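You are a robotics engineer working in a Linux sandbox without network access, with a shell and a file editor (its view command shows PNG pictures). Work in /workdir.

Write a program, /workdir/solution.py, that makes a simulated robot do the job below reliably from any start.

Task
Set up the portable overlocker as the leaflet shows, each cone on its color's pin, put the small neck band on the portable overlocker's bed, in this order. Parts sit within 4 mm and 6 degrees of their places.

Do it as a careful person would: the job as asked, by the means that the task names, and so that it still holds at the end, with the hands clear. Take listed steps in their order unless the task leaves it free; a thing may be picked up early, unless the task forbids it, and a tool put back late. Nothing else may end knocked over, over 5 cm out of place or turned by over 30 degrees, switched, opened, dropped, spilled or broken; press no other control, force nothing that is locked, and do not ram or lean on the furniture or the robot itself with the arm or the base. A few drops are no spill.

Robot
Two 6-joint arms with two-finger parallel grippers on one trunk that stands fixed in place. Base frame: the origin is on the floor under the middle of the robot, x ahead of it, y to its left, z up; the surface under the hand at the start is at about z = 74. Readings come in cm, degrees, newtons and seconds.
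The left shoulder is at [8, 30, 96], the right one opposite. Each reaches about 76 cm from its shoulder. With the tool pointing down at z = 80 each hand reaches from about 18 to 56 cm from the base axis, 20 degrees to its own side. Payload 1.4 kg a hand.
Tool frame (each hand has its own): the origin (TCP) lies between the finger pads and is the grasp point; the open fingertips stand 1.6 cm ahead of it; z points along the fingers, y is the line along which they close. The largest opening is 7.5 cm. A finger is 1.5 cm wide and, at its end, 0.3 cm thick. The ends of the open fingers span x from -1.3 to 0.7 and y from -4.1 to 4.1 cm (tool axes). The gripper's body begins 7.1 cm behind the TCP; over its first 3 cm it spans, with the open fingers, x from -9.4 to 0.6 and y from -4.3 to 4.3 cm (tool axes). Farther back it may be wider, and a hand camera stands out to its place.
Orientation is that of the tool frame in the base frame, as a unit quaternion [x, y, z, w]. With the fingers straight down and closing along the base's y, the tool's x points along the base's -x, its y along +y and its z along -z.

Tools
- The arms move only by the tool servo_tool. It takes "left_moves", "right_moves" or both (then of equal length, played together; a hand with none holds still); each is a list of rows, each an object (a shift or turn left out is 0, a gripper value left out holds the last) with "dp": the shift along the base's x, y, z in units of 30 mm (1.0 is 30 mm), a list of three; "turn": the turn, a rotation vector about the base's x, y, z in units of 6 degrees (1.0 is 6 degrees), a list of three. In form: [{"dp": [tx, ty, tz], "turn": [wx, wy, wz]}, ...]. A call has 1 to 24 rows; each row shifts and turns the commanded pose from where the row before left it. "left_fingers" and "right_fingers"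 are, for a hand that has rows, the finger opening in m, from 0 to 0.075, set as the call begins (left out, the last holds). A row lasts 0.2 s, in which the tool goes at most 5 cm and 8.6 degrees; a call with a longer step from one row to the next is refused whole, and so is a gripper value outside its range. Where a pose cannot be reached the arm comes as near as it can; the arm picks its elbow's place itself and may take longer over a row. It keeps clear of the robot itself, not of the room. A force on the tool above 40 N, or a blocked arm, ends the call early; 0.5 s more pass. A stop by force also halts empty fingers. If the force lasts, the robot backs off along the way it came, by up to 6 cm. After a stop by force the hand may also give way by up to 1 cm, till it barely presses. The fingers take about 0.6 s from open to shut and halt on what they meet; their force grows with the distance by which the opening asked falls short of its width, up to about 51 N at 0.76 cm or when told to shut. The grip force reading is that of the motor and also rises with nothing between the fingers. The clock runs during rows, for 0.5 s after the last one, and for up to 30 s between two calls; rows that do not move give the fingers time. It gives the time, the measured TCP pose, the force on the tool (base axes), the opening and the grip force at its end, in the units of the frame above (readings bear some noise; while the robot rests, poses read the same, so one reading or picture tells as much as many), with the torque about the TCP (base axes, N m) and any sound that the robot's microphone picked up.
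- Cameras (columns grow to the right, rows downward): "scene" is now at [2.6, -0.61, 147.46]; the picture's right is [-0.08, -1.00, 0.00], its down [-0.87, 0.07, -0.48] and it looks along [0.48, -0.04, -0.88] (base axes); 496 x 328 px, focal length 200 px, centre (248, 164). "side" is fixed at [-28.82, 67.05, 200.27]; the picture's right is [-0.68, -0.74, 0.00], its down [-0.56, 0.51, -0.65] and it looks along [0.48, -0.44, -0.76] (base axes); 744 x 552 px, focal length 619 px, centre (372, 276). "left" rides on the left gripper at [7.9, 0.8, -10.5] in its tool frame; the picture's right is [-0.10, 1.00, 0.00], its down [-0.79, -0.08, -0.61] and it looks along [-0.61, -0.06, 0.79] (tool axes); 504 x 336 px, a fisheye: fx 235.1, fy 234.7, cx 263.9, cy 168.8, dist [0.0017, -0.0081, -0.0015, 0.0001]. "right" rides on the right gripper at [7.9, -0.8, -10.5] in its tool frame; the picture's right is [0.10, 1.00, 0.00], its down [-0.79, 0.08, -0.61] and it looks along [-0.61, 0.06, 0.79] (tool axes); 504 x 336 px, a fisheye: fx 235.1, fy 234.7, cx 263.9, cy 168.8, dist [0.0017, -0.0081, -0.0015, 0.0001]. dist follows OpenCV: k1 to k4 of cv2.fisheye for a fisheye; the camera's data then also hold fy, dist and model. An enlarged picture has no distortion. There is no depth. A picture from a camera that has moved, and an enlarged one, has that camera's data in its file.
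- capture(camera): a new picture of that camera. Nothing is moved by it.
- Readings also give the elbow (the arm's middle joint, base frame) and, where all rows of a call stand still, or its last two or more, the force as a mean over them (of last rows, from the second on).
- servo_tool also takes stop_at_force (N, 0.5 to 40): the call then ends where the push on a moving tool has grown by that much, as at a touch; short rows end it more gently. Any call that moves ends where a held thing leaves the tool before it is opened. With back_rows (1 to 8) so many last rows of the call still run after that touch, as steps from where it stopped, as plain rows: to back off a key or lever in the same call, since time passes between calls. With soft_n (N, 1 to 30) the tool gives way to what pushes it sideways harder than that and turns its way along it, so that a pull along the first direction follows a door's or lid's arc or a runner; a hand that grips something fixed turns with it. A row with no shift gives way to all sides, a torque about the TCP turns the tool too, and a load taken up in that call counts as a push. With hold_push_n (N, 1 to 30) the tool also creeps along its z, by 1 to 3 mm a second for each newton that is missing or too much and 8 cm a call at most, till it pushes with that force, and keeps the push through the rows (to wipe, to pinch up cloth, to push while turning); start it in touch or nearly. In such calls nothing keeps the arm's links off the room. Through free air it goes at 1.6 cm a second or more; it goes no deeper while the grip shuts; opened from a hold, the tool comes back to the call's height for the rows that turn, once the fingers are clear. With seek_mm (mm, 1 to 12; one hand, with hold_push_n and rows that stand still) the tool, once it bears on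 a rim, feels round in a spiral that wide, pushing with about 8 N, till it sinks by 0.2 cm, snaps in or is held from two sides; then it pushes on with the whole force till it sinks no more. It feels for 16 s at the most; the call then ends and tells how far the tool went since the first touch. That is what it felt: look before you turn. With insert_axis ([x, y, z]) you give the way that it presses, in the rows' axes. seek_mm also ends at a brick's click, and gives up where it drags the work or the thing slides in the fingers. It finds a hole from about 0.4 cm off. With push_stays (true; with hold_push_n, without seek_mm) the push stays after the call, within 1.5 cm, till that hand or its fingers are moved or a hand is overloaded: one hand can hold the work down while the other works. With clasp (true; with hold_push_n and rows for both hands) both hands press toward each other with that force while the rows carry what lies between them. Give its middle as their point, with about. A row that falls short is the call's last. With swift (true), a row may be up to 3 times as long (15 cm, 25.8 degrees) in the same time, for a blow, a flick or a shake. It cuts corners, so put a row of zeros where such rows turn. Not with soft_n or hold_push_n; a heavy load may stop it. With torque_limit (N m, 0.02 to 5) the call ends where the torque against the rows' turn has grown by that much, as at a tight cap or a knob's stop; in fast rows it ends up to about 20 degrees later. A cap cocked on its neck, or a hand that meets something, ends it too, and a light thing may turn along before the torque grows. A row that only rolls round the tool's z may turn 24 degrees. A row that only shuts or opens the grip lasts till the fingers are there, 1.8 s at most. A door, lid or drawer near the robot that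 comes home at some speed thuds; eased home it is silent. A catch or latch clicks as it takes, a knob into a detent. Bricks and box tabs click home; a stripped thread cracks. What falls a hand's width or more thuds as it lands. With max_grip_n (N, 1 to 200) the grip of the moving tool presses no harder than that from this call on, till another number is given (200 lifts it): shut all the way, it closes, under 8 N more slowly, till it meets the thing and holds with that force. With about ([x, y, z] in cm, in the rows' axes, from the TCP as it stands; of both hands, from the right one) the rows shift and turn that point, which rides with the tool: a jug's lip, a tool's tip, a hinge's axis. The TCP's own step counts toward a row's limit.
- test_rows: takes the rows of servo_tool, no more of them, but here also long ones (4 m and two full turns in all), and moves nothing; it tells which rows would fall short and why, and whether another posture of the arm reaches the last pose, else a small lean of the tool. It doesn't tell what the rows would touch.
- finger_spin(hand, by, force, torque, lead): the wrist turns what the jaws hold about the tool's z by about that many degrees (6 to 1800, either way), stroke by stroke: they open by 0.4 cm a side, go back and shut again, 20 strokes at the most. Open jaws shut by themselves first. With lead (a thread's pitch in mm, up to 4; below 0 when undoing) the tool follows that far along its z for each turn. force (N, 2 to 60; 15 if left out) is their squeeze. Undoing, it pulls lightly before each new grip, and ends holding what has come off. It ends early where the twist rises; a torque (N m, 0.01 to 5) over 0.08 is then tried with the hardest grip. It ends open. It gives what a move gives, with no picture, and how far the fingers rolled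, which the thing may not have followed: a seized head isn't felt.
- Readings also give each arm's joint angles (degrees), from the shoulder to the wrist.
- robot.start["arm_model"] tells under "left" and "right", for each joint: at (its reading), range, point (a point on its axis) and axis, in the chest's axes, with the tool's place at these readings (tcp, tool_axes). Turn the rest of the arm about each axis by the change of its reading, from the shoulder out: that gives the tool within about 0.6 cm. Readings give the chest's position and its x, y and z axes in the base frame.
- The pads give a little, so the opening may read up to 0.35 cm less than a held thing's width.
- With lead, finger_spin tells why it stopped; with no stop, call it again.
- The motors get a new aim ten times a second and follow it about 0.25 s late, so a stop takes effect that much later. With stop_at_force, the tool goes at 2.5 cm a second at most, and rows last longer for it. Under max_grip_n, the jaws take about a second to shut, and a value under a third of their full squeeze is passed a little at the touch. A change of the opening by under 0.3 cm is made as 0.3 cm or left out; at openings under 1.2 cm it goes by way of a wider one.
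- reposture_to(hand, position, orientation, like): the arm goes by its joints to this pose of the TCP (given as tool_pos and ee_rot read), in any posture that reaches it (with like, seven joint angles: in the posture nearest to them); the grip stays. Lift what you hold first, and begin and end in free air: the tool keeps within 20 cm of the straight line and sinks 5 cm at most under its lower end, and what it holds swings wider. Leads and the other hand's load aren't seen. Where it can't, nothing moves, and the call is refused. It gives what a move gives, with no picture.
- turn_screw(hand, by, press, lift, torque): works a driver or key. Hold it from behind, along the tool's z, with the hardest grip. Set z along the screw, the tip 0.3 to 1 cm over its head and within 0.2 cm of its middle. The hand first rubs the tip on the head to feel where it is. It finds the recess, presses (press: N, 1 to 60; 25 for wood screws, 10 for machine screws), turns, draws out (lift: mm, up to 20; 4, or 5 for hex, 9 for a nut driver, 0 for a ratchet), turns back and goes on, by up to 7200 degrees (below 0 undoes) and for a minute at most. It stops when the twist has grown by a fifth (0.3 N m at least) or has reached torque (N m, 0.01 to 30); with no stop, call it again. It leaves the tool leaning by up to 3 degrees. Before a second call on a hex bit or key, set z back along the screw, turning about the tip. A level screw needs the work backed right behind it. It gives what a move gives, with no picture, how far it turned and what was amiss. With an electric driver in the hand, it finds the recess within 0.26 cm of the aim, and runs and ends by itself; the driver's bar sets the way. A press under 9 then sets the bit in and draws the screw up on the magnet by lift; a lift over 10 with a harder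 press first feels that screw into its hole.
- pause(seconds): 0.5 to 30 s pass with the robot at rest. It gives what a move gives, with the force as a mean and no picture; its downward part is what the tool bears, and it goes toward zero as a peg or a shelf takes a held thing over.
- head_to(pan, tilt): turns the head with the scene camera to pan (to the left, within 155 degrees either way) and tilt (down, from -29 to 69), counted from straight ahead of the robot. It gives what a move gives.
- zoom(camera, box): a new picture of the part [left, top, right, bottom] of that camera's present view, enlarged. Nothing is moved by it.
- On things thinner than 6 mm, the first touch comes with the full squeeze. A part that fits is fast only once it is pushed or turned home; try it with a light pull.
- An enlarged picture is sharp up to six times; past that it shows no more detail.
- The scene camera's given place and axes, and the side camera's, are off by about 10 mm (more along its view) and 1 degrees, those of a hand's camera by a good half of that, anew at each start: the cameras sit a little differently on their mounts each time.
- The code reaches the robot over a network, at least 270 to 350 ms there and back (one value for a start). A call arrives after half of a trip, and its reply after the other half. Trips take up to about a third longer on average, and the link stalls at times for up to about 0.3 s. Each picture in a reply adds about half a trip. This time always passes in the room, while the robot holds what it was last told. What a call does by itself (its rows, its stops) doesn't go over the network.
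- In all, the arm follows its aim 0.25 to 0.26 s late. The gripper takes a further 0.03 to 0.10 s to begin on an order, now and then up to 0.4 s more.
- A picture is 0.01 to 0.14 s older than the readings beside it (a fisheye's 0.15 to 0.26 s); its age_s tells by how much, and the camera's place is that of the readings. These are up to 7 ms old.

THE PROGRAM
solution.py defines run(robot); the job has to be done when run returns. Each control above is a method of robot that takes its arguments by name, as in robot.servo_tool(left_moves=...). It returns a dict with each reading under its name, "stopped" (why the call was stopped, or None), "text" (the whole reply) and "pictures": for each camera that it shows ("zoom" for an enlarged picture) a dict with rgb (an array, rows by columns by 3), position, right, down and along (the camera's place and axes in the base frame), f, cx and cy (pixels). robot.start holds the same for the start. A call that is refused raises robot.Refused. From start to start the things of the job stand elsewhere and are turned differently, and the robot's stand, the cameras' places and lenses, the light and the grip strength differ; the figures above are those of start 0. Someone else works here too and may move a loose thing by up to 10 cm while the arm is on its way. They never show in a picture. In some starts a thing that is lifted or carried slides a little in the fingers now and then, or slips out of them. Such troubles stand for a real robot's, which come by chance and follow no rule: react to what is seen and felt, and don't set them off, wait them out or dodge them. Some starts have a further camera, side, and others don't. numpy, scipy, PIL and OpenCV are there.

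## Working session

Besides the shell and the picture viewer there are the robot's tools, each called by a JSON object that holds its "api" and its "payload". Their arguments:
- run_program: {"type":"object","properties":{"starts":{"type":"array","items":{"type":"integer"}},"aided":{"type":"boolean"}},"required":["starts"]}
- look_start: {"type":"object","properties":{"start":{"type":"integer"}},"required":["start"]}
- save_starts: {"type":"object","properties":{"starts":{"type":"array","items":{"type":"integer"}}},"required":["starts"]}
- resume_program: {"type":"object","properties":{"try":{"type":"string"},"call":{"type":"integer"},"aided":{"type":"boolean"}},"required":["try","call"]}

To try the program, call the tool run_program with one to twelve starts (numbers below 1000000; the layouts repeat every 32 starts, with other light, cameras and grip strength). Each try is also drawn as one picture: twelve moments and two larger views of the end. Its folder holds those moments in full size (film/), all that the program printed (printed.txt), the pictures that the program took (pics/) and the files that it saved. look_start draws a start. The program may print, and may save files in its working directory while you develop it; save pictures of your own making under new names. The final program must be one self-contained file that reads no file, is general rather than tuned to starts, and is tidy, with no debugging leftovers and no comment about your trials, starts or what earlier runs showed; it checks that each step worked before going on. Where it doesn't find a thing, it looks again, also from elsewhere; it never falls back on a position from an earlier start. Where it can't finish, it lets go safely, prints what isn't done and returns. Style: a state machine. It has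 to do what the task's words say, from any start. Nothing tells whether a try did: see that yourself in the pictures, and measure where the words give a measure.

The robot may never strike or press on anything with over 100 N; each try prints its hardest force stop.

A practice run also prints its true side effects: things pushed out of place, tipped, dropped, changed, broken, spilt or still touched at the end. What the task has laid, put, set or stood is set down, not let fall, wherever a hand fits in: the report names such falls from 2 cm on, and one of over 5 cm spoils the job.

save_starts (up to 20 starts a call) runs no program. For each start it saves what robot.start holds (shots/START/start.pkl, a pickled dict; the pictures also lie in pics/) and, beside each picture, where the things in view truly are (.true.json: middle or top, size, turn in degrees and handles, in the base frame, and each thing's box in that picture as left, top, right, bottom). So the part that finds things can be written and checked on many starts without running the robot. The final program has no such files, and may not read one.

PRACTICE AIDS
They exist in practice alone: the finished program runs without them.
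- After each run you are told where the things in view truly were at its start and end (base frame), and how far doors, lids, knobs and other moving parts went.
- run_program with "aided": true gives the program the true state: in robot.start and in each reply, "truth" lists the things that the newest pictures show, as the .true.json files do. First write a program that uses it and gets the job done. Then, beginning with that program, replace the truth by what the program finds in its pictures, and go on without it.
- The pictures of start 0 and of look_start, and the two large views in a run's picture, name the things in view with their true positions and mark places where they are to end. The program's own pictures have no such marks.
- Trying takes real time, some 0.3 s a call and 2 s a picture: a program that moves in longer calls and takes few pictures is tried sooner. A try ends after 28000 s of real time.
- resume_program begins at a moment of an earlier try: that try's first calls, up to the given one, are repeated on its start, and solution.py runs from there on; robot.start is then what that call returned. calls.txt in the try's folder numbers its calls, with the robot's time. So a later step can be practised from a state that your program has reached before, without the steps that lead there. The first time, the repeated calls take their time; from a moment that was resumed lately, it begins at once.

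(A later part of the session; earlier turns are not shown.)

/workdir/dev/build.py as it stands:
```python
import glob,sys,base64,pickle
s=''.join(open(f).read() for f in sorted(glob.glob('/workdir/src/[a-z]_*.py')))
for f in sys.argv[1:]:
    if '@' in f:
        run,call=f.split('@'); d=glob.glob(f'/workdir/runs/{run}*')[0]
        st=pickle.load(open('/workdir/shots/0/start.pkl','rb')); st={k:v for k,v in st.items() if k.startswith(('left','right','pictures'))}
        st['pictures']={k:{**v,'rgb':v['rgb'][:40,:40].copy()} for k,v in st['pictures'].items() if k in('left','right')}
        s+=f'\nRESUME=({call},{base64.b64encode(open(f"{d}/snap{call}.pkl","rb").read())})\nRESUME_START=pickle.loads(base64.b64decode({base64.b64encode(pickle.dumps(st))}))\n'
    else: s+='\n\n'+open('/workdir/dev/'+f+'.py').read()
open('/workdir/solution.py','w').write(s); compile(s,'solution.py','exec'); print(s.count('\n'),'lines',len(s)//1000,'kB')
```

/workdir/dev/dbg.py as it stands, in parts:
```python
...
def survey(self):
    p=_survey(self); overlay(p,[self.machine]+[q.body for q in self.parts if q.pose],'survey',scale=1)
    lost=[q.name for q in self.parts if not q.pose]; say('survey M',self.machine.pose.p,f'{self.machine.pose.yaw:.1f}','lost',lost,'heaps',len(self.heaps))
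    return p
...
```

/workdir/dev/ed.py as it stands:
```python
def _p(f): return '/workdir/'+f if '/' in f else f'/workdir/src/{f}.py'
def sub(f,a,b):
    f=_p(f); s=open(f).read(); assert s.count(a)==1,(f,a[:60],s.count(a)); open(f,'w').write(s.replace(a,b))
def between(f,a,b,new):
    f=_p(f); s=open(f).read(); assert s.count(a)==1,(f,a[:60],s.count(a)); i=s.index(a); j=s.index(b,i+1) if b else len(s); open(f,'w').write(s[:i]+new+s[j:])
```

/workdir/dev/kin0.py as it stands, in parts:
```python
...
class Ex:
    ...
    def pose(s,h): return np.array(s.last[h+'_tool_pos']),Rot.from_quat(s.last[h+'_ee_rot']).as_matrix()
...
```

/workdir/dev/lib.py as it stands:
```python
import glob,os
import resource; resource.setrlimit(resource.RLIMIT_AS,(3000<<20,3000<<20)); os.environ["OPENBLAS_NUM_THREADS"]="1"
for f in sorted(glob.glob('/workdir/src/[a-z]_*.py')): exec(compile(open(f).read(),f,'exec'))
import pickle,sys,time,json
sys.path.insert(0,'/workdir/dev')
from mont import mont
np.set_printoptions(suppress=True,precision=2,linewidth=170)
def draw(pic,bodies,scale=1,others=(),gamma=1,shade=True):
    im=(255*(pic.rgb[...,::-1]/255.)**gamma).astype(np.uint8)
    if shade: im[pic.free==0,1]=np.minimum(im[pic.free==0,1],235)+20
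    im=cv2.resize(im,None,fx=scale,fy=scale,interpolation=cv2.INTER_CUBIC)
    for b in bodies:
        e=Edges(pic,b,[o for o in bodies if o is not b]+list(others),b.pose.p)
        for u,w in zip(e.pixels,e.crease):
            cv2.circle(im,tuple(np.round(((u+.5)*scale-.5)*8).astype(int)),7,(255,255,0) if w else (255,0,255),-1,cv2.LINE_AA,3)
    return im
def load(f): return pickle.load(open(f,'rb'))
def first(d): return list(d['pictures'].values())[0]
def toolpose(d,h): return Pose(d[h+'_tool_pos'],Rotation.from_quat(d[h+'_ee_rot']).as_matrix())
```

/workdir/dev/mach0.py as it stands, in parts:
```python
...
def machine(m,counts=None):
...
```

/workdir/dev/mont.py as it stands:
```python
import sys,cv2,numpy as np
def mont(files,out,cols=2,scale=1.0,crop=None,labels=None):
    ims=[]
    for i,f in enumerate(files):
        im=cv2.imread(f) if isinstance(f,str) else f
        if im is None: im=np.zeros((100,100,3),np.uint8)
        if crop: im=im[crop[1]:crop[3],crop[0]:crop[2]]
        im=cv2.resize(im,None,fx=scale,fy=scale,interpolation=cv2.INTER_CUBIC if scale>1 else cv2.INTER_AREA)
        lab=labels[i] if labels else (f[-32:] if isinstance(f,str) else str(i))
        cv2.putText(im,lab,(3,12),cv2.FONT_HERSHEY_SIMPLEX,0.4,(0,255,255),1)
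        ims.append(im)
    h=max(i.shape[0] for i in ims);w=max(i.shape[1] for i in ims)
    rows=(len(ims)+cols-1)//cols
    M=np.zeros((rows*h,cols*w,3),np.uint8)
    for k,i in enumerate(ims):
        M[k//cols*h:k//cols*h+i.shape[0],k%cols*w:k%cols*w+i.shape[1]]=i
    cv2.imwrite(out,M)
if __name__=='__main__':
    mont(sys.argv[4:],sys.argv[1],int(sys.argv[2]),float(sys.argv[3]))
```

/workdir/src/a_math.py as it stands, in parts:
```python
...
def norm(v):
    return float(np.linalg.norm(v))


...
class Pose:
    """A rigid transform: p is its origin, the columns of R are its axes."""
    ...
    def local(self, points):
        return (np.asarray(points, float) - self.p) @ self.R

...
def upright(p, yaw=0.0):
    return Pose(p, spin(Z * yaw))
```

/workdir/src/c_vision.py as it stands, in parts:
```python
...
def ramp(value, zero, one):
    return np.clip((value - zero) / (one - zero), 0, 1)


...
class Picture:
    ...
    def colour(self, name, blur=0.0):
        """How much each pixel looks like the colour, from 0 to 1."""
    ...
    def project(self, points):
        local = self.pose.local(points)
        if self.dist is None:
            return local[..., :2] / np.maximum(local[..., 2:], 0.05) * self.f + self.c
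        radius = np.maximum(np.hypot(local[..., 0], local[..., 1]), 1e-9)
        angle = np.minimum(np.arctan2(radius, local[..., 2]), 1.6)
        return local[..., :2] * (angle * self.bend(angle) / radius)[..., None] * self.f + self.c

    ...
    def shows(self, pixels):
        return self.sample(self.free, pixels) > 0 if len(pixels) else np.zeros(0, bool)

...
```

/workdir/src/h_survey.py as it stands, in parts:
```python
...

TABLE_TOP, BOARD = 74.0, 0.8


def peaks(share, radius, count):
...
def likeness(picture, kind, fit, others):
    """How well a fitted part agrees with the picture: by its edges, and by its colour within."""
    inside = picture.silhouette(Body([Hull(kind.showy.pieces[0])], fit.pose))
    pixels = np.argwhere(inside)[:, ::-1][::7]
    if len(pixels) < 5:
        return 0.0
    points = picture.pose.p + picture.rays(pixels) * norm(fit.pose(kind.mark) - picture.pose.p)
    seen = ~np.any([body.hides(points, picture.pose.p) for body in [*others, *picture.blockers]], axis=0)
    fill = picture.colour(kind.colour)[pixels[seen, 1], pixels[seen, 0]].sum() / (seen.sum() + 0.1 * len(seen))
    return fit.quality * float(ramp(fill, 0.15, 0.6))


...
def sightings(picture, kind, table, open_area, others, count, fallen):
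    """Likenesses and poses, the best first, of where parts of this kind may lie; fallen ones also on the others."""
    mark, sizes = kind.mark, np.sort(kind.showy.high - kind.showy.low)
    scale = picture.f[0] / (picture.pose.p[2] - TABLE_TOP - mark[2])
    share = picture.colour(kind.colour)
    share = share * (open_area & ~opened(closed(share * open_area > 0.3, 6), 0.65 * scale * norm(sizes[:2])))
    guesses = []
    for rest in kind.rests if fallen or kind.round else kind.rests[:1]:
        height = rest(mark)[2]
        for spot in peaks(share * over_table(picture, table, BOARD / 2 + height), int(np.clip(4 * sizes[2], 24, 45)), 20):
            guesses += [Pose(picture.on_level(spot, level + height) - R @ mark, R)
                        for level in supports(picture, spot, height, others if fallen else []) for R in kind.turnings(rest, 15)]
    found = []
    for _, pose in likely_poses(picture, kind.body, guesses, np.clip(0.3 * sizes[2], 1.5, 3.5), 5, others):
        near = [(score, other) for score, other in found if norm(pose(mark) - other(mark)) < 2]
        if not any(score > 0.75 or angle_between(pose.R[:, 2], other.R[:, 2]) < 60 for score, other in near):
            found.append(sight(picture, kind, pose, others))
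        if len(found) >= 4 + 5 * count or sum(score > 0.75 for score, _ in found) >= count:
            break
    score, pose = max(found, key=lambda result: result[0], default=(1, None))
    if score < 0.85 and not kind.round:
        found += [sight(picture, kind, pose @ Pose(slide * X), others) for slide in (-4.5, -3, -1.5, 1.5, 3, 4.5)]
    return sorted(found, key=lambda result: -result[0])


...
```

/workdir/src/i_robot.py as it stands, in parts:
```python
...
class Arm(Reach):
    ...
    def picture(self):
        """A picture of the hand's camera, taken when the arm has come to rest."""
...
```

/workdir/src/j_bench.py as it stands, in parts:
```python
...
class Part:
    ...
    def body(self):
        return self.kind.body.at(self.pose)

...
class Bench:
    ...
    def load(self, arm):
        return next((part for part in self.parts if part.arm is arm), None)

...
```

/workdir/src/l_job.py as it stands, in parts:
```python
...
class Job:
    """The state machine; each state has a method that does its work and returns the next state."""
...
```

```bash
cd /workdir && cat dev/sv.py | cut -c1-220; grep -n "def panorama" -A45 src/i_robot.py; ls runs/034_start18/pics | head -30; cat runs/034_start18/calls.txt | head -18 | cut -c1-160
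```

```text
exec(open('/workdir/dev/lib.py').read())
SV=sorted(glob.glob('/workdir/runs/01[23]_*/survey.pkl'),key=lambda f:int(f.split('start')[1].split('/')[0]))
def stno(f): return int(f.split('start')[1].split('/')[0])
def uniq(TR):
    T=[]
    for t in TR:
        if not any(t['name']==u['name'] and t.get('centre')==u.get('centre') and t.get('top')==u.get('top') for u in T): T.append(t)
    return T
def trueM(T):
    t=[t for t in T if 'top' in t][0]; return upright(t['top'],t['yaw'])@Pose((11,17,-9.5))
def equalised(D):
    p,f=D['pano'],D['full']; rgb=np.array(p['rgb']); h,w=f['rgb'].shape[:2]
    s=p['f']/f['f']; out=[]
    big=cv2.warpAffine(np.asarray(f['rgb']),np.array([[s,0,p['cx']-.5-s*(f['cx']-.5)],[0,s,p['cy']-.5-s*(f['cy']-.5)]]),rgb.shape[1::-1],borderMode=cv2.BORDER_REPLICATE)
    res=rgb.astype(np.float32)
    for r in range(0,rgb.shape[0],h):
        for c in range(0,rgb.shape[1],w):
            a,b=[cv2.GaussianBlur(x[r:r+h,c:c+w].astype(np.float32).mean(2),(0,0),25) for x in(big,rgb)]
            res[r:r+h,c:c+w]*=(a/b)[...,None]; out.append(np.percentile(a/b,[5,50,95]))
    return {**p,'rgb':np.clip(res,0,255).astype(np.uint8)},np.array(out)
222:    def panorama(self, points):
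223-        """One sharp picture of the scene camera that holds these points, put together from enlarged ones."""
224-        whole = self.view = self.place(Picture(self.call('capture', camera='scene')['pictures']['scene']))
225-        pixels, size = whole.project(points), np.array(whole.free.shape[::-1])
226-        low, high = np.clip(pixels.min(0), 0, size), np.clip(pixels.max(0), 0, size)
227-        tile = size / PANORAMA_SCALE
228-        counts = np.clip(np.ceil((high - low) / tile - 0.1), 1, PANORAMA_SCALE).astype(int)
229-        corner = np.clip((low + high - counts * tile) / 2, 0, size - counts * tile)
230-        tiles = [[self.enlarged('scene', corner + tile * (column, row), tile) for column in range(counts[0])]
231-                 for row in range(counts[1])]
232-        rgb = np.vstack([np.hstack([exposed_like(whole, t) for t in row]) for row in tiles])
233-        return self.place(Picture({**tiles[0][0], 'rgb': rgb}))
000_left.json
000_left.png
000_right.json
000_right.png
000_scene.json
000_scene.png
000_side.json
000_side.png
013_scene.json
013_scene.png
014_zoom.json
014_zoom.png
015_zoom.json
015_zoom.png
016_zoom.json
016_zoom.png
017_zoom.json
017_zoom.png
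018_zoom.json
018_zoom.png
019_zoom.json
019_zoom.png
023_right.json
023_right.png
026_right.json
026_right.png
030_right.json
030_right.png
032_right.json
032_right.png
1 1.7 s servo_tool
2 3.6 s servo_tool
3 5.4 s servo_tool
4 8.9 s servo_tool
5 10.5 s servo_tool
6 12.4 s servo_tool
7 14.4 s servo_tool
8 20.1 s servo_tool
9 21.5 s head_to
10 21.9 s capture
11 22.4 s zoom
12 22.9 s zoom
13 23.5 s zoom
14 24.0 s zoom
15 24.5 s zoom
16 25.0 s zoom
17 42.2 s servo_tool
18 46.9 s servo_tool
```

```bash
cd /workdir && sed -n 150,233p src/i_robot.py; cat runs/034_start18/pics/014_zoom.json; echo; ls shots | tr '\n' ' '; ls shots/18 shots/18/pics; python -c "
import json;print(json.load(open('/workdir/shots/18/pics/000_scene.true.json')))" | cut -c1-700; df -h /workdir | tail -1
```

```text
        enlarged.blockers = list(picture.blockers)
        self.place(enlarged)
        return enlarged

    def place(self, picture):
        """Gives a picture that was taken in the present posture its true place."""
        picture.pose = (picture.given @ self.given_mount.inv()).moved(self.modes @ self.errors) @ self.mount
        picture.blockers[0] = self.bodies()[0]

    def find_mount(self, picture):
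        """Finds from the fingers' outline where the camera truly sits; tells how well that fitted."""
        picture.pose, blockers, picture.blockers = self.given_mount, picture.blockers, []
        fit = fit_pose(Body(finger_edges(self.opening)), [picture], spread(0.55, 0.4), pivot=self.given_mount.p)
        picture.blockers = blockers
        return fit.quality, fit.pose.inv() @ self.given_mount

    def learn(self, picture, landmark, others):
        """Corrects the error modes by how a body of known place lies in the hand's picture; a poor fit widens the doubt."""
        modes, tool, best, needed = self.modes, self.tool, None, 0.3
        for doubt in (self.doubt, self.doubt + 0.08 * np.eye(len(self.doubt))):
            span = modes @ doubt @ modes.T
            unsure = np.trace(span[:3, :3]) > 0.15 or np.trace(span[3:, 3:]) > 0.8
            fit = fit_pose(landmark, [picture], span, others, tool.p, search=unsure)
            if fit.quality > needed and fit.agreed > (35 if unsure else 25):
                best = fit, doubt, span
            if fit.quality > 0.6:
                break
            needed = max(fit.quality + 0.1, 0.35)
        if not best:
            return 0.0
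        fit, doubt, span = best
        link = doubt @ modes.T
        self.errors = self.errors + link @ np.linalg.solve(span, tool.twist_to(landmark.pose @ fit.pose.inv() @ tool))
        self.doubt = doubt - link @ fit.information @ np.linalg.solve(np.eye(6) + span @ fit.information, link.T)
        self.place(picture)
        return fit.quality


class Rig:
    """The robot's arms and its scene camera."""

    def __init__(self, robot):
        self.robot = robot
        self.arms = [Arm(self, 'left', 1), Arm(self, 'right', -1)]
        self.askew = Pose()  # the scene camera's true pose in its given one
        self.view = None  # its last whole picture

    def other(self, arm):
        return self.arms[arm is self.arms[0]]

    def call(self, control, **arguments):
        reply = getattr(self.robot, control)(**arguments)
        if 'left_tool_pos' in reply:
            for arm in self.arms:
                arm.note(reply)
        return reply

    def enlarged(self, camera, corner, size):
        return self.call('zoom', camera=camera, box=[float(v) for v in np.r_[corner, corner + size]])['pictures']['zoom']

    def place(self, picture):
        """Gives a picture of the scene camera its true place, and the arms that stand in its way."""
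        picture.pose = picture.given @ self.askew
        picture.blockers = [body for arm in self.arms for body in arm.bodies()]
        return picture

    def close_up(self, point):
        """The scene camera's sharpest picture round a point."""
        size = np.array(self.view.free.shape[::-1])
        corner = np.clip(self.view.project(point) - size / 12, 0, size * 5 / 6)
        return self.place(Picture(self.enlarged('scene', corner, size / 6)))

    def panorama(self, points):
        """One sharp picture of the scene camera that holds these points, put together from enlarged ones."""
        whole = self.view = self.place(Picture(self.call('capture', camera='scene')['pictures']['scene']))
        pixels, size = whole.project(points), np.array(whole.free.shape[::-1])
        low, high = np.clip(pixels.min(0), 0, size), np.clip(pixels.max(0), 0, size)
        tile = size / PANORAMA_SCALE
        counts = np.clip(np.ceil((high - low) / tile - 0.1), 1, PANORAMA_SCALE).astype(int)
        corner = np.clip((low + high - counts * tile) / 2, 0, size - counts * tile)
        tiles = [[self.enlarged('scene', corner + tile * (column, row), tile) for column in range(counts[0])]
                 for row in range(counts[1])]
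        rgb = np.vstack([np.hstack([exposed_like(whole, t) for t in row]) for row in tiles])
        return self.place(Picture({**tiles[0][0], 'rgb': rgb}))
{"position": [3.48, -0.02, 148.33], "right": [-0.0022, -1.0, 0.0], "down": [-0.8191, 0.0018, -0.5737], "along": [0.5737, -0.0012, -0.8191], "f": 747.8, "cx": 744.2, "cy": 286.3, "age_s": 0.095}
0 1 10 11 12 13 14 15 16 17 18 19 2 20 21 22 23 24 25 26 27 28 29 3 30 31 4 5 6 7 8 9 shots/18:
pics
start.pkl

shots/18/pics:
000_left.json
000_left.png
000_left.true.json
000_right.json
000_right.png
000_right.true.json
000_scene.json
000_scene.png
000_scene.true.json
000_side.json
000_side.png
000_side.true.json
{'time_s': 0.0, 'things': [{'name': 'cone holder', 'centre': [32.5, 27.8, 76.5], 'size': [4.8, 4.6, 3.4], 'yaw': 90.0, 'tilt': 0, 'foot_top_z': [74.8, 78.2], 'box': [128, 216, 145, 232]}, {'name': 'thread cone', 'centre': [66.5, 21.8, 79.6], 'size': [5.7, 5.4, 11.3], 'yaw': 111.0, 'tilt': 0, 'foot_top_z': [74.0, 85.3], 'box': [146, 113, 167, 141]}, {'name': 'cone holder', 'centre': [32.5, 19.2, 76.5], 'size': [4.8, 4.6, 3.4], 'yaw': 90.0, 'tilt': 0, 'foot_top_z': [74.8, 78.2], 'box': [158, 211, 174, 227]}, {'name': 'thread cone', 'centre': [47.5, 28.0, 80.4], 'size': [5.7, 5.4, 11.3], 'yaw': 90.0, 'tilt': 0, 'foot_top_z': [74.8, 86.1], 'box': [126, 160, 147, 188]}, {'name': 'cone holder', 'c
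/dev/vda        252G   37G   45G  45% /
```

```bash
cd /workdir && cat > dev/sv2.py <<'EOF'
# replays the first survey of run folders; truth from shots of the same layout
exec(open('/workdir/dev/lib.py').read())
def pic(f):
    d=json.load(open(f[:-3]+'json')); d['rgb']=cv2.imread(f)[...,::-1].copy(); return d
def truth(n):
    T=[]
    for f in glob.glob(f'/workdir/shots/{n%32}/pics/*.true.json'):
        for t in json.load(open(f))['things']:
            if not any(t['name']==u['name'] and t.get('centre')==u.get('centre') and t.get('top')==u.get('top') for u in T): T.append(t)
    return T
def bench(run):
    files=sorted(f for f in glob.glob(f'{run}/pics/*.png') if not os.path.basename(f).startswith('000'))
    it=iter(files)
    class Fake:
        start=load('/workdir/shots/0/start.pkl')
        class Refused(Exception): pass
        def capture(camera): return {'pictures':{'scene':pic(next(it))}}
        def zoom(camera,box): return {'pictures':{'zoom':pic(next(it))}}
    job=Job(Fake)
    for arm in job.arms: arm.bodies=lambda:[]
    return job
def test(run,save=False):
    n=int(run.split('start')[-1]); T=truth(n); job=bench(run); b=job.hands; t=time.time(); p=b.survey(); t=time.time()-t
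    M=[upright(t['top'],t['yaw'])@Pose((11,17,-9.5)) for t in T if 'top' in t][0]; out=[]
    for part in b.parts:
        if not part.pose: out.append(f'{part.name}:LOST'); continue
        C=[u for u in T if u['name'].split()[-1]==part.name.split()[-1] and 'centre' in u]
        mine=b.machine.pose.local(part.middle); e=min((norm(mine-M.local(u['centre'])) for u in C),default=-1)
        out.append(f'{part.name.split()[-1][:2]}{100*part.score:.0f}'+('L' if part.pose.tilt>45 else '')+(f'!!{e:.1f}' if e>1.2 else ''))
    print(run.split('/')[-1],f'{t:.0f}s',' '.join(out),'H',len(b.heaps),flush=True)
    if save: cv2.imwrite(f'/workdir/tmp/sv{n}.jpg',draw(p,[b.machine]+[q.body for q in b.parts if q.pose],shade=False))
    return b,p
if __name__=='__main__':
    for a in sys.argv[1:]:
        for run in sorted(glob.glob(f'/workdir/runs/{a}*')): test(run)
EOF
cat > /tmp/t.py <<'EOF'
__name__='x'; exec(open('/workdir/dev/sv2.py').read())
_s=sight
def sight(picture,kind,pose,others,shift=0.5):
    sc,p=_s(picture,kind,pose,others,shift)
    if len(kind.body.shapes)==8 and kind.colour=='grey': print('  sight',pose.p,round(pose.yaw),'->',p.p,round(p.yaw),round(sc,2))
    return sc,p
_p=peaks
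def peaks(share,radius,count):
    r=_p(share,radius,count); print('peaks',radius,[tuple(x) for x in np.array(r).tolist()]); return r
b,p=test('/workdir/runs/034_start18')
print(b.table)
g=p.colour('grey'); cv2.imwrite('/workdir/tmp/a.png',np.hstack([p.rgb[100:400,900:1200,::-1],np.dstack([255*g[100:400,900:1200]]*3).astype(np.uint8),np.dstack([255*p.colour('white')[100:400,900:1200]]*3).astype(np.uint8)]))
EOF
mkdir -p tmp; python /tmp/t.py 2>&1 | cut -c1-330
```

```text
peaks 60 [(870, 206), (838, 424), (776, 424)]
peaks 45 [(1004, 238), (1040, 414), (1084, 412), (996, 194), (992, 148), (948, 122), (346, 240), (1020, 114), (354, 196), (1058, 236), (828, 24), (996, 412), (1006, 282), (1080, 130), (1128, 418), (388, 254), (562, 442), (478, 442), (398, 192), (1042, 194)]
peaks 44 [(1084, 414), (1038, 414), (1064, 236), (1128, 420), (994, 412), (478, 442), (560, 442), (570, 384), (432, 326), (1050, 194), (1166, 0), (1282, 556), (576, 0), (622, 0), (724, 0), (668, 0), (768, 2), (1068, 280), (938, 126), (532, 2)]
  sight [107.07  -4.04  74.4 ] 90 -> [107.14  -3.82  74.46] 90 0.83
  sight [107.11  -8.32  74.45] 90 -> [107.1   -8.53  74.47] 90 0.49
  sight [107.12  -6.82  74.45] 90 -> [107.15  -5.92  74.43] 90 0.54
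  sight [107.13  -5.32  74.46] 90 -> [107.2   -3.88  74.41] 89 0.83
  sight [107.15  -2.32  74.46] 90 -> [107.15  -2.2   74.46] 90 0.66
  sight [107.16  -0.82  74.46] 90 -> [107.16  -0.72  74.46] 90 0.66
  sight [107.16   0.68  74.46] 90 -> [107.16   0.77  74.47] 90 0.66
peaks 24 [(1100, 414), (1074, 414), (1024, 414), (1050, 416), (1066, 244), (1060, 220), (1122, 424), (1002, 404), (478, 444), (560, 444), (570, 382), (1004, 428), (434, 326), (1120, 400), (1038, 394), (1068, 268), (1090, 436), (1064, 436), (1034, 436), (1062, 392)]
peaks 24 [(1100, 414), (1074, 414), (1024, 414), (1050, 416), (1066, 244), (1060, 220), (1122, 424), (1002, 404), (478, 444), (560, 444), (570, 382), (1004, 428), (434, 326), (1120, 400), (1038, 394), (1068, 268), (1090, 436), (1064, 436), (1034, 436), (1062, 392)]
peaks 24 [(1100, 414), (1074, 414), (1024, 414), (1050, 416), (1066, 244), (1060, 220), (1122, 424), (1002, 404), (478, 444), (560, 444), (570, 382), (1004, 428), (434, 326), (1120, 400), (1038, 394), (1068, 268), (1090, 436), (1064, 436), (1034, 436), (1062, 392)]
peaks 37 [(576, 306), (556, 276), (588, 340)]
peaks 37 [(576, 306), (556, 276), (588, 340)]
peaks 37 [(490, 242), (516, 268)]
peaks 37 [(490, 242), (516, 268)]
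peaks 37 [(496, 312), (470, 286)]
peaks 37 [(496, 312), (470, 286)]
peaks 37 [(574, 178), (586, 212), (562, 144)]
peaks 37 [(574, 178), (586, 212), (562, 144)]
peaks 45 [(1234, 78), (1258, 122), (1202, 0), (1206, 44), (398, 232), (804, 86), (1278, 162), (418, 192), (550, 0), (148, 410), (658, 0), (596, 0), (504, 0), (702, 2), (800, 130), (460, 2), (108, 390), (248, 296), (806, 42), (0, 278)]
peaks 45 [(1084, 414), (1038, 414), (1062, 234), (1128, 420), (994, 412), (1282, 558), (1048, 192), (1076, 276), (938, 124), (1110, 378), (436, 556), (320, 554), (1014, 452), (1064, 454), (442, 206), (1018, 374), (1064, 374)]
034_start18 14s ex92 ca83!!58.1 ho91 ho96 ho99 ho100 co88 co56 co93 co91 tr92!!1.3 ba99 H 4
[[ 21.25 105.38]
 [-70.53  57.94]]
```

```bash
cd /workdir && dev/lg 034_start17 mount learn | awk -F'[][|]' '$2>55' | cut -c1-330 | head -50; python - <<'EOF'
import json,glob
import numpy as np
from collections import defaultdict
D=defaultdict(list)
for f in glob.glob('/workdir/shots/*/pics/000_scene.true.json'):
    for t in json.load(open(f))['things']:
        if 'centre' in t: D[t['name']].append(t['centre'])
for k,v in D.items(): print(k,np.min(v,0),np.max(v,0))
EOF
```

```text
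[62|116|70] == PLAN bed extension 2.4 right w5.5 [52.55 -25.45 74.42] 0.2(t20 h-10) 2.2(t20 h90) final 
[65|123|73] refit bed extension q0.77 at [11.58 -39.38 0.95] t0.8 y170.1 d0.55/0.6 err [0.14 -0.15 0.2 ] T 0 yaw -99.0
[67|127|75] refit bed extension q0.80 at [11.54 -39.71 0.95] t0.9 y169.9 d0.34/0.3 err [0.09 -0.49 0.19] T 0 yaw -99.0
[69|131|77] grip 5.45 of 5.5
[71|133|78] refit bed extension q0.75 at [11.08 -39.57 3.57] t0.4 y169.9 d0.07/0.3 err [-0.02 -0.24 0.32] T 1 yaw -99.0
[72|138|82] MISS joints [31.3 -2.8 84.64 77.53 5.42 17.81] path [[7, 39, 80, 38, 7, 11], [31, -2, 85, 77, 5, 18], [32, -4, 86, 78, 6, 1
[72|138|82] !! SETBACK the right arm did not arrive
[72|138|82] == RECOVER bed extension
[80|141|88] survey M [41.2 13.94 74. ] -0.4 lost [] heaps 3
[80|141|88] == PLAN bed extension 2.8 right w5.5 [35.48 -28.81 124.38] None 2.8(t20 h89) final 
[81|152|90] !! SETBACK the bed extension has slipped out
[81|152|90] == RECOVER bed extension
[89|158|99] survey M [41.2 13.94 74. ] -0.4 lost [] heaps 3
[89|158|100] == PLAN bed extension 2.4 right w5.5 [32.91 -18.29 74.33] 0.2(t10 h5) 2.3(t10 h90) final 
[92|173|104] refit bed extension q0.56 at [-8.63 -31.71 0.13] t1.0 y-1.0 d0.83/1.6 err [-1.38 0.54 0.58] T 91 yaw 144.0
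[95|178|106] refit bed extension q0.55 at [-8.69 -31.79 0.06] t1.2 y-0.7 d0.13/0.5 err [-1.42 0.48 0.51] T 91 yaw 144.0
[98|186|109] grip 7.25 of 5.5
[98|186|109] !! SETBACK the grasp missed the bed extension
[98|186|109] == RECOVER bed extension
[107|192|116] survey M [41.2 13.94 74. ] -0.4 lost [] heaps 3
[107|192|118] == PLAN bed extension 3.1 right w5.5 [32.27 -17.78 74.06] 0.7(t1 h159) 2.4(t0 h0) final 
[110|205|121] refit bed extension q0.55 at [-8.29 -31.38 0.26] t1.1 y-1.1 d0.61/0.7 err [-1.02 0.53 0.71] T 91 yaw 151.0
[113|210|123] refit bed extension q0.55 at [-8.39 -31.4 0.18] t1.6 y-0.8 d0.14/0.6 err [-1.09 0.52 0.63] T 91 yaw 151.0
[116|217|126] grip 7.34 of 5.5
[116|217|126] !! SETBACK the grasp missed the bed extension
[116|217|126] == RECOVER bed extension
[125|224|132] survey M [41.2 13.94 74. ] -0.4 lost [] heaps 3
[125|224|134] == PLAN bed extension 4.5 right w5.5 [32.58 -17.4 74.18] 2.2(t28 h-1) 2.2(t30 h90) final 
[128|237|137] refit bed extension q0.79 at [-8.99 -32.15 2.1 ] t0.9 y-1.9 d2.15/2.8 err [-1.84 -0.26 2.55] T 91 yaw 151.0
[128|237|139] == PLAN bed extension 2.5 right w5.5 [31.98 -18.14 76.1 ] 0.2(t31 h-1) 2.2(t30 h90) final 
[133|244|142] refit bed extension q0.80 at [-9.33 -32.11 2.41] t1.6 y-1.6 d0.46/0.8 err [-2.22 -0.26 2.86] T 91 yaw 151.0
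[138|250|145] refit bed extension q0.70 at [-9.29 -32.33 1.64] t2.1 y-1.9 d0.80/0.9 err [-2.23 -0.43 2.09] T 91 yaw 151.0
[141|258|147] grip 7.31 of 5.5
[141|258|147] !! SETBACK the grasp missed the bed extension
[141|258|147] == RECOVER bed extension
cone holder [20.5  8.5 75.7] [46.9 66.8 76.5]
thread cone [34.5  8.6 76.3] [69.5 60.7 80.4]
thread tree [ 45.4 -55.6  89. ] [ 59.2 -16.9  89. ]
bed extension [ 45.8 -40.7  78.4] [59.8 -1.9 78.4]
trim catcher [ 45.6 -48.4  76.8] [ 58.9 -10.1  76.8]
small neck band [ 26.5 -44.3  74.2] [36.5 -4.3 74.2]
cone board [34.8 13.  75.1] [45.1 53.5 75.1]
fittings board [ 45.6 -47.6  76. ] [59.  -9.1 76. ]
grey cardigan [49.4 35.9 76.6] [59.5 55.9 76.8]
orange shorts [ 47.5 -69.5  78.2] [ 57.5 -29.5  78.2]
portable overlocker [48.5  4.5 86.7] [48.5  4.5 86.7]
```

View /workdir/runs/034_start17/film.png

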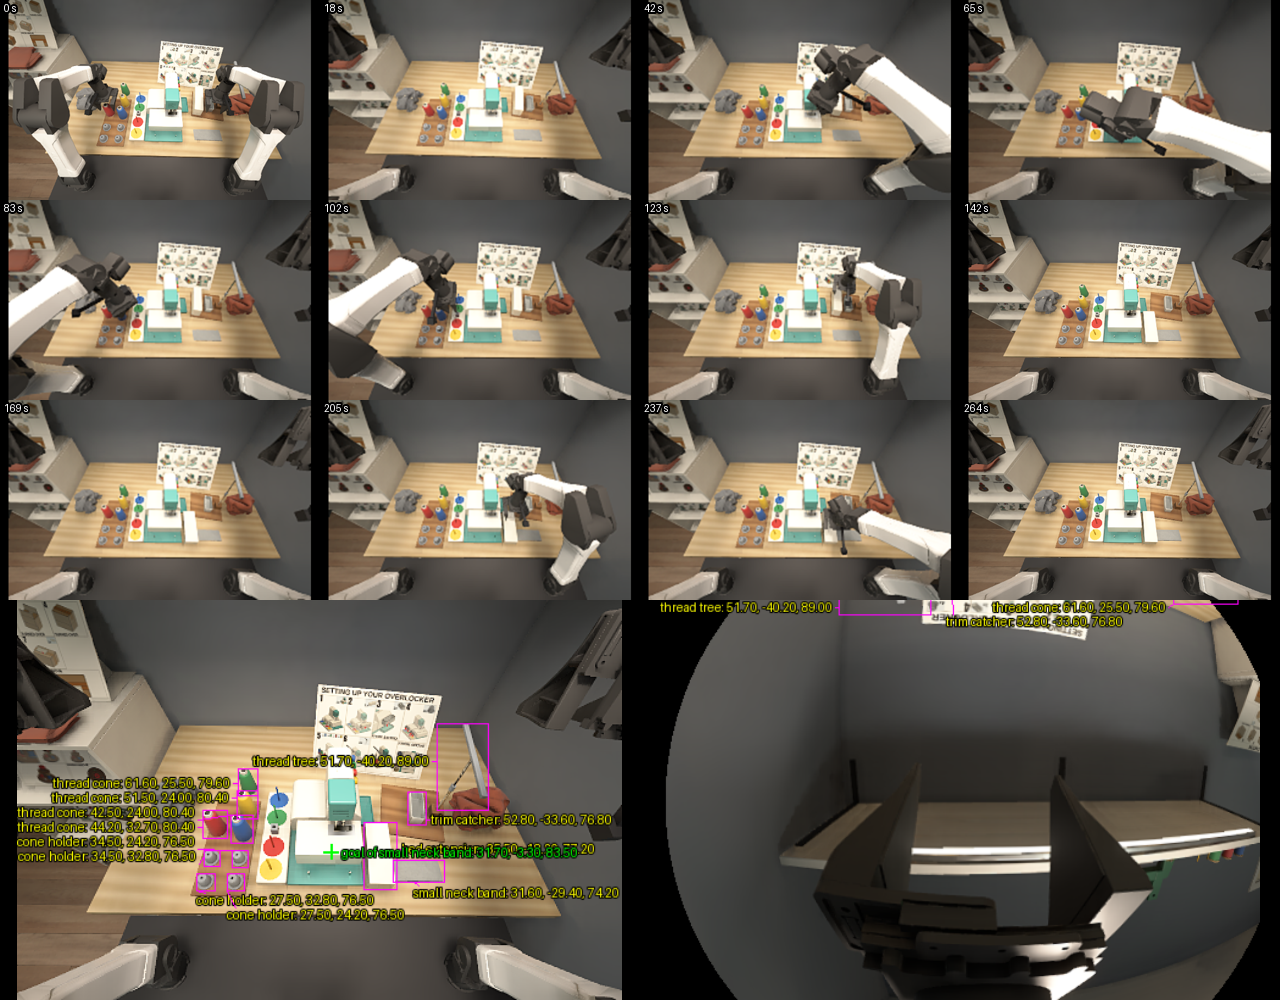

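```bash
cd /workdir && cat > /tmp/e.py <<'EOF'
exec(open('/workdir/dev/ed.py').read())
sub('h_survey',"""TABLE_TOP, BOARD = 74.0, 0.8
""","""TABLE_TOP, BOARD = 74.0, 0.8
FARTHEST = 84.0  # no hand can take what lies farther ahead
""")
sub('h_survey','''    """How well a fitted part agrees with the picture: by its edges, and by its colour within."""
''','''    """How well a fitted part agrees with the picture: by its edges, by its colour within, and by how whole it shows."""
    spots = picture.project(fit.pose(kind.skin))
    whole = ((spots > 0) & (spots < picture.free.shape[::-1])).all(1).mean()
''')
sub('h_survey',"return fit.quality * float(ramp(fill, 0.15, 0.6))","return fit.quality * float(ramp(fill, 0.15, 0.6) * ramp(whole, 0, 0.6))")
sub('h_survey',"""    guesses = []
    for rest in kind.rests if""","""    guesses, table = [], np.minimum(table, [[FARTHEST], [np.inf]])
    for rest in kind.rests if""")
EOF
python /tmp/e.py; /usr/bin/time -v python dev/sv2.py 034_start18 2>&1 | grep -E "start18|Maximum res"; python dev/sv2.py 030 033
```

```text
030_start1 11s ex95 ca97 ho81 ho92 ho93 ho94 co88 co82 co86 co81 tr91 ba99 H 3
030_start10 9s ex92 ca95 ho98 ho99 ho100 ho100 co89 co90 co91 co92 tr92 ba99 H 3
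030_start11 8s ex97 ca96 ho96 ho97 ho98 ho99 co90 co85 co93 co80 tr93 ba99 H 3
030_start13 9s ex96 ca95 ho75 ho91 ho92 ho94 co92 co92 co89 co91 tr94 ba98 H 3
030_start2 9s ex93 ca84 ho96 ho96 ho97 ho97 co91 co90 co90 co90 tr94 ba100 H 3
030_start3 9s ex97 ca96 ho93 ho97 ho97 ho99 co90 co59 co90 co88 tr93 ba100 H 3
030_start4 8s ex96 ca90 ho96 ho98 ho98 ho99 co85 co74 co86 co88 tr94 ba98 H 3
030_start5 7s ex93 ca90 ho90 ho96 ho96 ho98 co89 co89 co88 co87 tr94 ba98 H 3
030_start6 9s ex96 ca84 ho95 ho96 ho98 ho99 co89 co91 co92 co86 tr93 ba98 H 3
030_start7 8s ex93 ca89 ho85 ho97 ho97 ho98 co90 co94 co91 co89 tr94 ba100 H 3
030_start8 8s ex97 ca85 ho95 ho96 ho97 ho97 co91 co91 co91 co86 tr94 ba99 H 3
030_start9 8s ex94 ca83 ho96 ho98 ho98 ho98 co88 co91 co90 co85 tr94 ba99 H 3
033_start17 8s ex85 ca81 ho99 ho99 ho100 ho100 co89 co79 co92 co85 tr94 ba100 H 3
033_start18 12s ex92 ca84 ho91 ho97 ho99 ho100 co88 co57 co93 co91 tr92!!1.3 ba99 H 3
033_start19 9s ex96 ca96 ho98 ho98 ho99 ho100 co91 co90 co91 co87 tr91 ba99 H 3
033_start20 11s ex92 ca84!!1.3 ho96 ho97 ho99 ho100 co92 co69 co92 co86 tr94 ba99 H 3
033_start21 8s ex90 ca91 ho97 ho97 ho98 ho98 co91 co89 co92 co87 tr92 ba99 H 3
033_start22 10s ex100 ca94 ho84 ho86 ho90 ho96 co93 co80 co84 co87 tr95 ba100 H 3
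033_start23 10s ex90 ca83!!1.4 ho96 ho97 ho98 ho98 co90 co89 co89 co91 tr93 ba100 H 3
033_start24 7s ex97 ca84 ho98 ho98 ho99 ho99 co89 co90 co92 co86 tr95 ba100 H 3
033_start25 8s ex93 ca85!!1.3 ho94 ho96 ho97 ho97 co89 co91 co89 co48L tr92 ba99 H 3
033_start26 9s ex76 ca91 ho96 ho97 ho97 ho98 co91 co89 co89 co90 tr92 ba98 H 3
```

```bash
cd /workdir && python dev/sv2.py 034_start18; rm -rf runs/029* runs/031*; python dev/build.py dbg && tail -3 solution.py | cut -c1-100
```

```text
034_start18 12s ex92 ca84 ho91 ho96 ho99 ho100 co88 co56 co93 co91 tr92!!1.3 ba99 H 3
2663 lines 133 kB
    _init(self,Fake); self.robot=robot; restore(self,base64.b64decode(RESUME[1])); DBG['calls']=RESU
    Job.start=lambda self:State.PLAN
Job.__init__=init
```

{"api": "run_program", "payload": {"starts": [32,53,54,58,59], "aided": true}}

```text
start 32: the program ran to its end; ended at 957 s after 532 calls; force stops 0; side effects: none; picture: runs/035_start32/film.png
truly, at the start (base frame, cm): cone holder middle [27.5, 32.8, 76.5], turned 90.0 degrees; thread cone middle [51.5, 24.0, 80.4], turned 90.0 degrees; cone holder middle [27.5, 24.2, 76.5], turned 90.0 degrees; thread cone middle [42.5, 33.0, 80.4], turned 90.0 degrees; cone holder middle [25.2, 41.8, 75.7], turned 60.0 degrees; thread cone middle [56.0, 32.2, 80.4], turned -167.0 degrees; cone holder middle [34.5, 24.2, 76.5], turned 90.0 degrees; thread cone middle [42.5, 24.0, 80.4], turned 90.0 degrees; thread tree middle [52.1, -41.1, 89.0], turned 4.0 degrees; bed extension middle [51.0, -26.2, 78.4], turned -86.0 degrees; trim catcher middle [51.6, -34.4, 76.8], turned 4.0 degrees; small neck band middle [31.5, -29.3, 74.2], its own corners [[28.0, -37.2, 74.1], [34.6, -37.3, 74.1], [34.9, -37.2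, 74.2], [28.3, -37.2, 74.3]], 55% lying open; portable overlocker's bed top [31.7, -3.3, 83.5], turned 0.0 degrees; cone board middle [40.0, 28.5, 75.1], turned -90.0 degrees; fittings board middle [51.5, -33.4, 76.0], turned -86.0 degrees; grey cardigan middle [54.5, 50.9, 76.8], its own corners (two of the hem, then the upper outer ends) [[55.3, 58.3, 74.3], [61.5, 43.0, 74.3], [54.4, 45.4, 74.5], [48.8, 51.1, 74.2]], the middle of its top edge [60.3, 53.6, 74.2], 16% lying open
truly, at the end (base frame, cm): cone holder middle [37.5, 13.6, 79.2], turned 41.0 degrees; thread cone middle [30.6, 13.6, 83.5], turned 65.0 degrees; cone holder middle [48.0, 13.7, 79.2], turned 120.0 degrees; thread cone middle [37.4, 13.4, 83.5], turned 47.0 degrees; cone holder middle [30.5, 13.6, 79.2], turned -20.0 degrees; thread cone middle [48.0, 13.7, 83.5], turned 172.0 degrees; cone holder middle [55.0, 13.7, 79.2], turned 80.0 degrees; thread cone middle [55.1, 13.5, 83.5], turned 75.0 degrees; thread tree middle [43.3, 14.0, 91.7], turned 0.0 degrees; bed extension middle [29.6, -3.2, 79.8], turned 0.0 degrees; trim catcher middle [52.4, -16.2, 77.2], turned 0.0 degrees; small neck band middle [30.3, -3.9, 84.0], its own corners [[27.5, -11.9, 83.6], [34.1, -11.3, 83.6], [33.7, -11.5, 83.7], [27.1, -11.8, 83.7]], 54% lying open; portable overlocker's bed top [31.7, -3.3, 83.5], turned 0.0 degrees
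all done
real 624s, cpu 89s, 532 calls, 596 MB

start 53: the program ran to its end; ended at 940 s after 549 calls; force stops 0; side effects: none; picture: runs/035_start53/film.png
truly, at the start (base frame, cm): cone holder middle [32.5, 27.8, 76.5], turned 90.0 degrees; thread cone middle [57.8, 28.8, 80.4], turned 53.0 degrees; cone holder middle [32.5, 19.2, 76.5], turned 90.0 degrees; thread cone middle [47.5, 28.0, 80.4], turned 90.0 degrees; cone holder middle [37.5, 36.0, 75.7], turned -122.0 degrees; thread cone middle [64.9, 19.2, 79.6], turned 60.0 degrees; cone holder middle [39.5, 19.2, 76.5], turned 90.0 degrees; thread cone middle [47.5, 19.0, 80.4], turned 90.0 degrees; thread tree middle [55.1, -45.7, 89.0], turned -3.0 degrees; bed extension middle [59.8, -31.2, 78.4], turned 94.0 degrees; trim catcher middle [55.5, -39.0, 76.8], turned -3.0 degrees; small neck band middle [36.5, -34.3, 74.2], its own corners [[33.0, -42.2, 74.1], [39.6, -42.3, 74.1], [39.9, -42.2, 74.2], [33.3, -42.2, 74.3]], 55% lying open; portable overlocker's bed top [36.7, -8.3, 83.5], turned 0.0 degrees; cone board middle [45.0, 23.5, 75.1], turned -90.0 degrees; fittings board middle [55.5, -38.0, 76.0], turned -93.0 degrees; grey cardigan middle [59.5, 45.9, 76.8], its own corners (two of the hem, then the upper outer ends) [[60.3, 53.3, 74.3], [66.5, 38.0, 74.3], [59.4, 40.4, 74.5], [53.8, 46.1, 74.2]], the middle of its top edge [65.3, 48.6, 74.2], 16% lying open
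truly, at the end (base frame, cm): cone holder middle [35.6, 8.7, 79.2], turned 70.0 degrees; thread cone middle [35.7, 8.7, 83.5], turned 19.0 degrees; cone holder middle [42.6, 8.7, 79.2], turned 90.0 degrees; thread cone middle [42.5, 8.6, 83.5], turned 60.0 degrees; cone holder middle [53.0, 8.7, 79.2], turned -146.0 degrees; thread cone middle [53.1, 8.5, 83.5], turned 41.0 degrees; cone holder middle [60.0, 8.7, 79.2], turned 90.0 degrees; thread cone middle [60.2, 8.6, 83.5], turned 86.0 degrees; thread tree middle [47.4, 8.1, 91.7], turned 0.0 degrees; bed extension middle [34.5, -8.2, 79.8], turned 180.0 degrees; trim catcher middle [57.4, -20.9, 77.2], turned 0.0 degrees; small neck band middle [37.4, -8.9, 83.7], its own corners [[43.1, -2.6, 83.6], [36.8, -0.4, 83.6], [36.7, -0.6, 83.8], [43.0, -2.4, 83.7]], 56% lying open; portable overlocker's bed top [36.7, -8.3, 83.5], turned 0.0 degrees
all done
real 603s, cpu 79s, 549 calls, 596 MB

start 54: the program ran to its end; ended at 1139 s after 670 calls; force stops 0; side effects: none; picture: runs/035_start54/film.png
truly, at the start (base frame, cm): cone holder middle [22.5, 57.8, 76.5], turned 90.0 degrees; thread cone middle [46.5, 49.0, 80.4], turned 90.0 degrees; cone holder middle [22.5, 49.2, 76.5], turned 90.0 degrees; thread cone middle [37.9, 60.7, 80.4], turned -158.0 degrees; cone holder middle [25.3, 66.8, 75.7], turned 100.0 degrees; thread cone middle [49.2, 57.5, 80.4], turned -125.0 degrees; cone holder middle [29.5, 49.2, 76.5], turned 90.0 degrees; thread cone middle [37.5, 49.0, 80.4], turned 90.0 degrees; thread tree middle [45.4, -16.9, 89.0], turned -1.0 degrees; bed extension middle [45.8, -1.9, 78.4], turned -91.0 degrees; trim catcher middle [45.6, -10.1, 76.8], turned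 -1.0 degrees; small neck band middle [26.5, -4.3, 74.2], its own corners [[23.0, -12.2, 74.1], [29.6, -12.3, 74.1], [29.9, -12.2, 74.2], [23.3, -12.2, 74.3]], 55% lying open; portable overlocker's bed top [26.7, 21.7, 83.5], turned 0.0 degrees; orange shorts middle [47.5, -29.5, 78.2], its own corners (two of the hem, then the upper outer ends) [[42.7, -26.7, 74.1], [46.1, -35.1, 74.1], [51.3, -31.9, 74.4], [51.2, -27.0, 74.1]], the middle of its top edge [54.9, -27.5, 74.2], 19% lying open; cone board middle [35.0, 53.5, 75.1], turned -90.0 degrees; fittings board middle [45.6, -9.1, 76.0], turned -91.0 degrees
truly, at the end (base frame, cm): cone holder middle [25.6, 38.7, 79.2], turned 42.0 degrees; thread cone middle [25.7, 38.6, 83.5], turned 66.0 degrees; cone holder middle [32.6, 38.7, 79.2], turned 48.0 degrees; thread cone middle [32.6, 38.7, 83.5], turned -178.0 degrees; cone holder middle [43.0, 38.7, 79.2], turned 46.0 degrees; thread cone middle [43.0, 38.7, 83.5], turned -145.0 degrees; cone holder middle [49.9, 38.8, 79.2], turned 90.0 degrees; thread cone middle [50.1, 38.7, 83.5], turned 75.0 degrees; thread tree middle [37.7, 39.3, 91.7], turned 0.0 degrees; bed extension middle [24.7, 21.6, 79.8], turned 0.0 degrees; trim catcher middle [47.4, 9.0, 77.2], turned -179.0 degrees; small neck band middle [26.0, 21.3, 83.9], its own corners [[23.6, 13.3, 83.6], [30.1, 14.3, 83.6], [28.5, 13.2, 83.7], [21.9, 13.7, 83.6]], 56% lying open; portable overlocker's bed top [26.7, 21.7, 83.5], turned 0.0 degrees
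setback: the trim catcher does not go in
all done
real 759s, cpu 115s, 670 calls, 593 MB

start 58: the program ran to its end; ended at 896 s after 535 calls; force stops 0; side effects: none; picture: runs/035_start58/film.png
truly, at the start (base frame, cm): cone holder middle [32.5, 27.8, 76.5], turned 90.0 degrees; thread cone middle [65.1, 18.0, 79.6], turned 112.0 degrees; cone holder middle [32.5, 19.2, 76.5], turned 90.0 degrees; thread cone middle [47.5, 28.0, 80.4], turned 90.0 degrees; cone holder middle [32.6, 36.5, 75.7], turned 68.0 degrees; thread cone middle [64.4, 29.6, 79.6], turned 78.0 degrees; cone holder middle [39.5, 19.2, 76.5], turned 90.0 degrees; thread cone middle [47.5, 19.0, 80.4], turned 90.0 degrees; thread tree middle [58.5, -47.5, 89.0], turned -4.0 degrees; bed extension middle [59.5, -32.6, 78.4], turned -94.0 degrees; trim catcher middle [58.9, -40.8, 76.8], turned -4.0 degrees; small neck band middle [36.5, -34.3, 74.2], its own corners [[33.0, -42.2, 74.1], [39.6, -42.3, 74.1], [39.9, -42.2, 74.2], [33.3, -42.2, 74.3]], 55% lying open; portable overlocker's bed top [36.7, -8.3, 83.5], turned 0.0 degrees; cone board middle [45.0, 23.5, 75.1], turned -90.0 degrees; fittings board middle [59.0, -39.8, 76.0], turned -94.0 degrees; grey cardigan middle [59.5, 45.9, 76.8], its own corners (two of the hem, then the upper outer ends) [[60.3, 53.3, 74.3], [66.5, 38.0, 74.3], [59.4, 40.4, 74.5], [53.8, 46.1, 74.2]], the middle of its top edge [65.3, 48.6, 74.2], 16% lying open
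truly, at the end (base frame, cm): cone holder middle [53.0, 8.7, 79.2], turned 100.0 degrees; thread cone middle [35.5, 8.6, 83.5], turned 92.0 degrees; cone holder middle [42.6, 8.7, 79.2], turned 89.0 degrees; thread cone middle [42.6, 8.7, 83.5], turned 65.0 degrees; cone holder middle [35.5, 8.7, 79.2], turned 37.0 degrees; thread cone middle [53.2, 8.7, 83.5], turned 68.0 degrees; cone holder middle [59.9, 8.7, 79.2], turned 89.0 degrees; thread cone middle [60.1, 8.7, 83.5], turned 81.0 degrees; thread tree middle [47.7, 8.7, 91.7], turned 0.0 degrees; bed extension middle [34.6, -8.2, 79.8], turned 0.0 degrees; trim catcher middle [57.4, -21.0, 77.2], turned 0.0 degrees; small neck band middle [35.4, -8.1, 84.3], its own corners [[39.6, -1.3, 83.6], [33.2, -0.5, 83.6], [32.9, -0.4, 83.6], [39.0, -0.5, 83.9]], 50% lying open; portable overlocker's bed top [36.7, -8.3, 83.5], turned 0.0 degrees
setback: the left arm did not arrive
all done
real 595s, cpu 76s, 535 calls, 593 MB

start 59: the program ran to its end; ended at 896 s after 510 calls; force stops 0; side effects: none; picture: runs/035_start59/film.png
truly, at the start (base frame, cm): cone holder middle [32.5, 27.8, 76.5], turned 90.0 degrees; thread cone middle [55.3, 19.7, 80.4], turned -49.0 degrees; cone holder middle [32.5, 19.2, 76.5], turned 90.0 degrees; thread cone middle [48.6, 30.8, 80.4], turned -136.0 degrees; cone holder middle [36.5, 36.8, 75.7], turned 10.0 degrees; thread cone middle [66.1, 17.1, 79.6], turned 1.0 degrees; cone holder middle [39.5, 19.2, 76.5], turned 90.0 degrees; thread cone middle [47.5, 19.0, 80.4], turned 90.0 degrees; thread tree middle [59.2, -46.0, 89.0], turned 4.0 degrees; bed extension middle [58.2, -31.1, 78.4], turned -86.0 degrees; trim catcher middle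 [58.8, -39.3, 76.8], turned 4.0 degrees; small neck band middle [36.5, -34.3, 74.2], its own corners [[33.0, -42.2, 74.1], [39.6, -42.3, 74.1], [39.9, -42.2, 74.2], [33.3, -42.2, 74.3]], 55% lying open; portable overlocker's bed top [36.7, -8.3, 83.5], turned 0.0 degrees; cone board middle [45.0, 23.5, 75.1], turned -90.0 degrees; fittings board middle [58.7, -38.3, 76.0], turned -86.0 degrees; grey cardigan middle [59.5, 45.9, 76.8], its own corners (two of the hem, then the upper outer ends) [[60.3, 53.3, 74.3], [66.5, 38.0, 74.3], [59.4, 40.4, 74.5], [53.8, 46.1, 74.2]], the middle of its top edge [65.3, 48.6, 74.2], 16% lying open
truly, at the end (base frame, cm): cone holder middle [35.6, 8.7, 79.2], turned 70.0 degrees; thread cone middle [35.5, 8.6, 83.5], turned -78.0 degrees; cone holder middle [42.5, 8.6, 79.2], turned 90.0 degrees; thread cone middle [42.5, 8.6, 83.5], turned -172.0 degrees; cone holder middle [53.0, 8.7, 79.2], turned -20.0 degrees; thread cone middle [53.1, 8.6, 83.5], turned 15.0 degrees; cone holder middle [59.9, 8.7, 79.2], turned 91.0 degrees; thread cone middle [59.9, 8.6, 83.5], turned 81.0 degrees; thread tree middle [47.7, 9.3, 91.7], turned 0.0 degrees; bed extension middle [34.7, -8.3, 79.8], turned 0.0 degrees; trim catcher middle [57.5, -21.0, 77.2], turned 0.0 degrees; small neck band middle [35.9, -8.2, 84.1], its own corners [[39.0, -0.7, 83.6], [32.4, -0.7, 83.6], [31.8, -1.0, 83.6], [38.2, -0.2, 83.7]], 52% lying open; portable overlocker's bed top [36.7, -8.3, 83.5], turned 0.0 degrees
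all done
real 598s, cpu 86s, 510 calls, 599 MB
```

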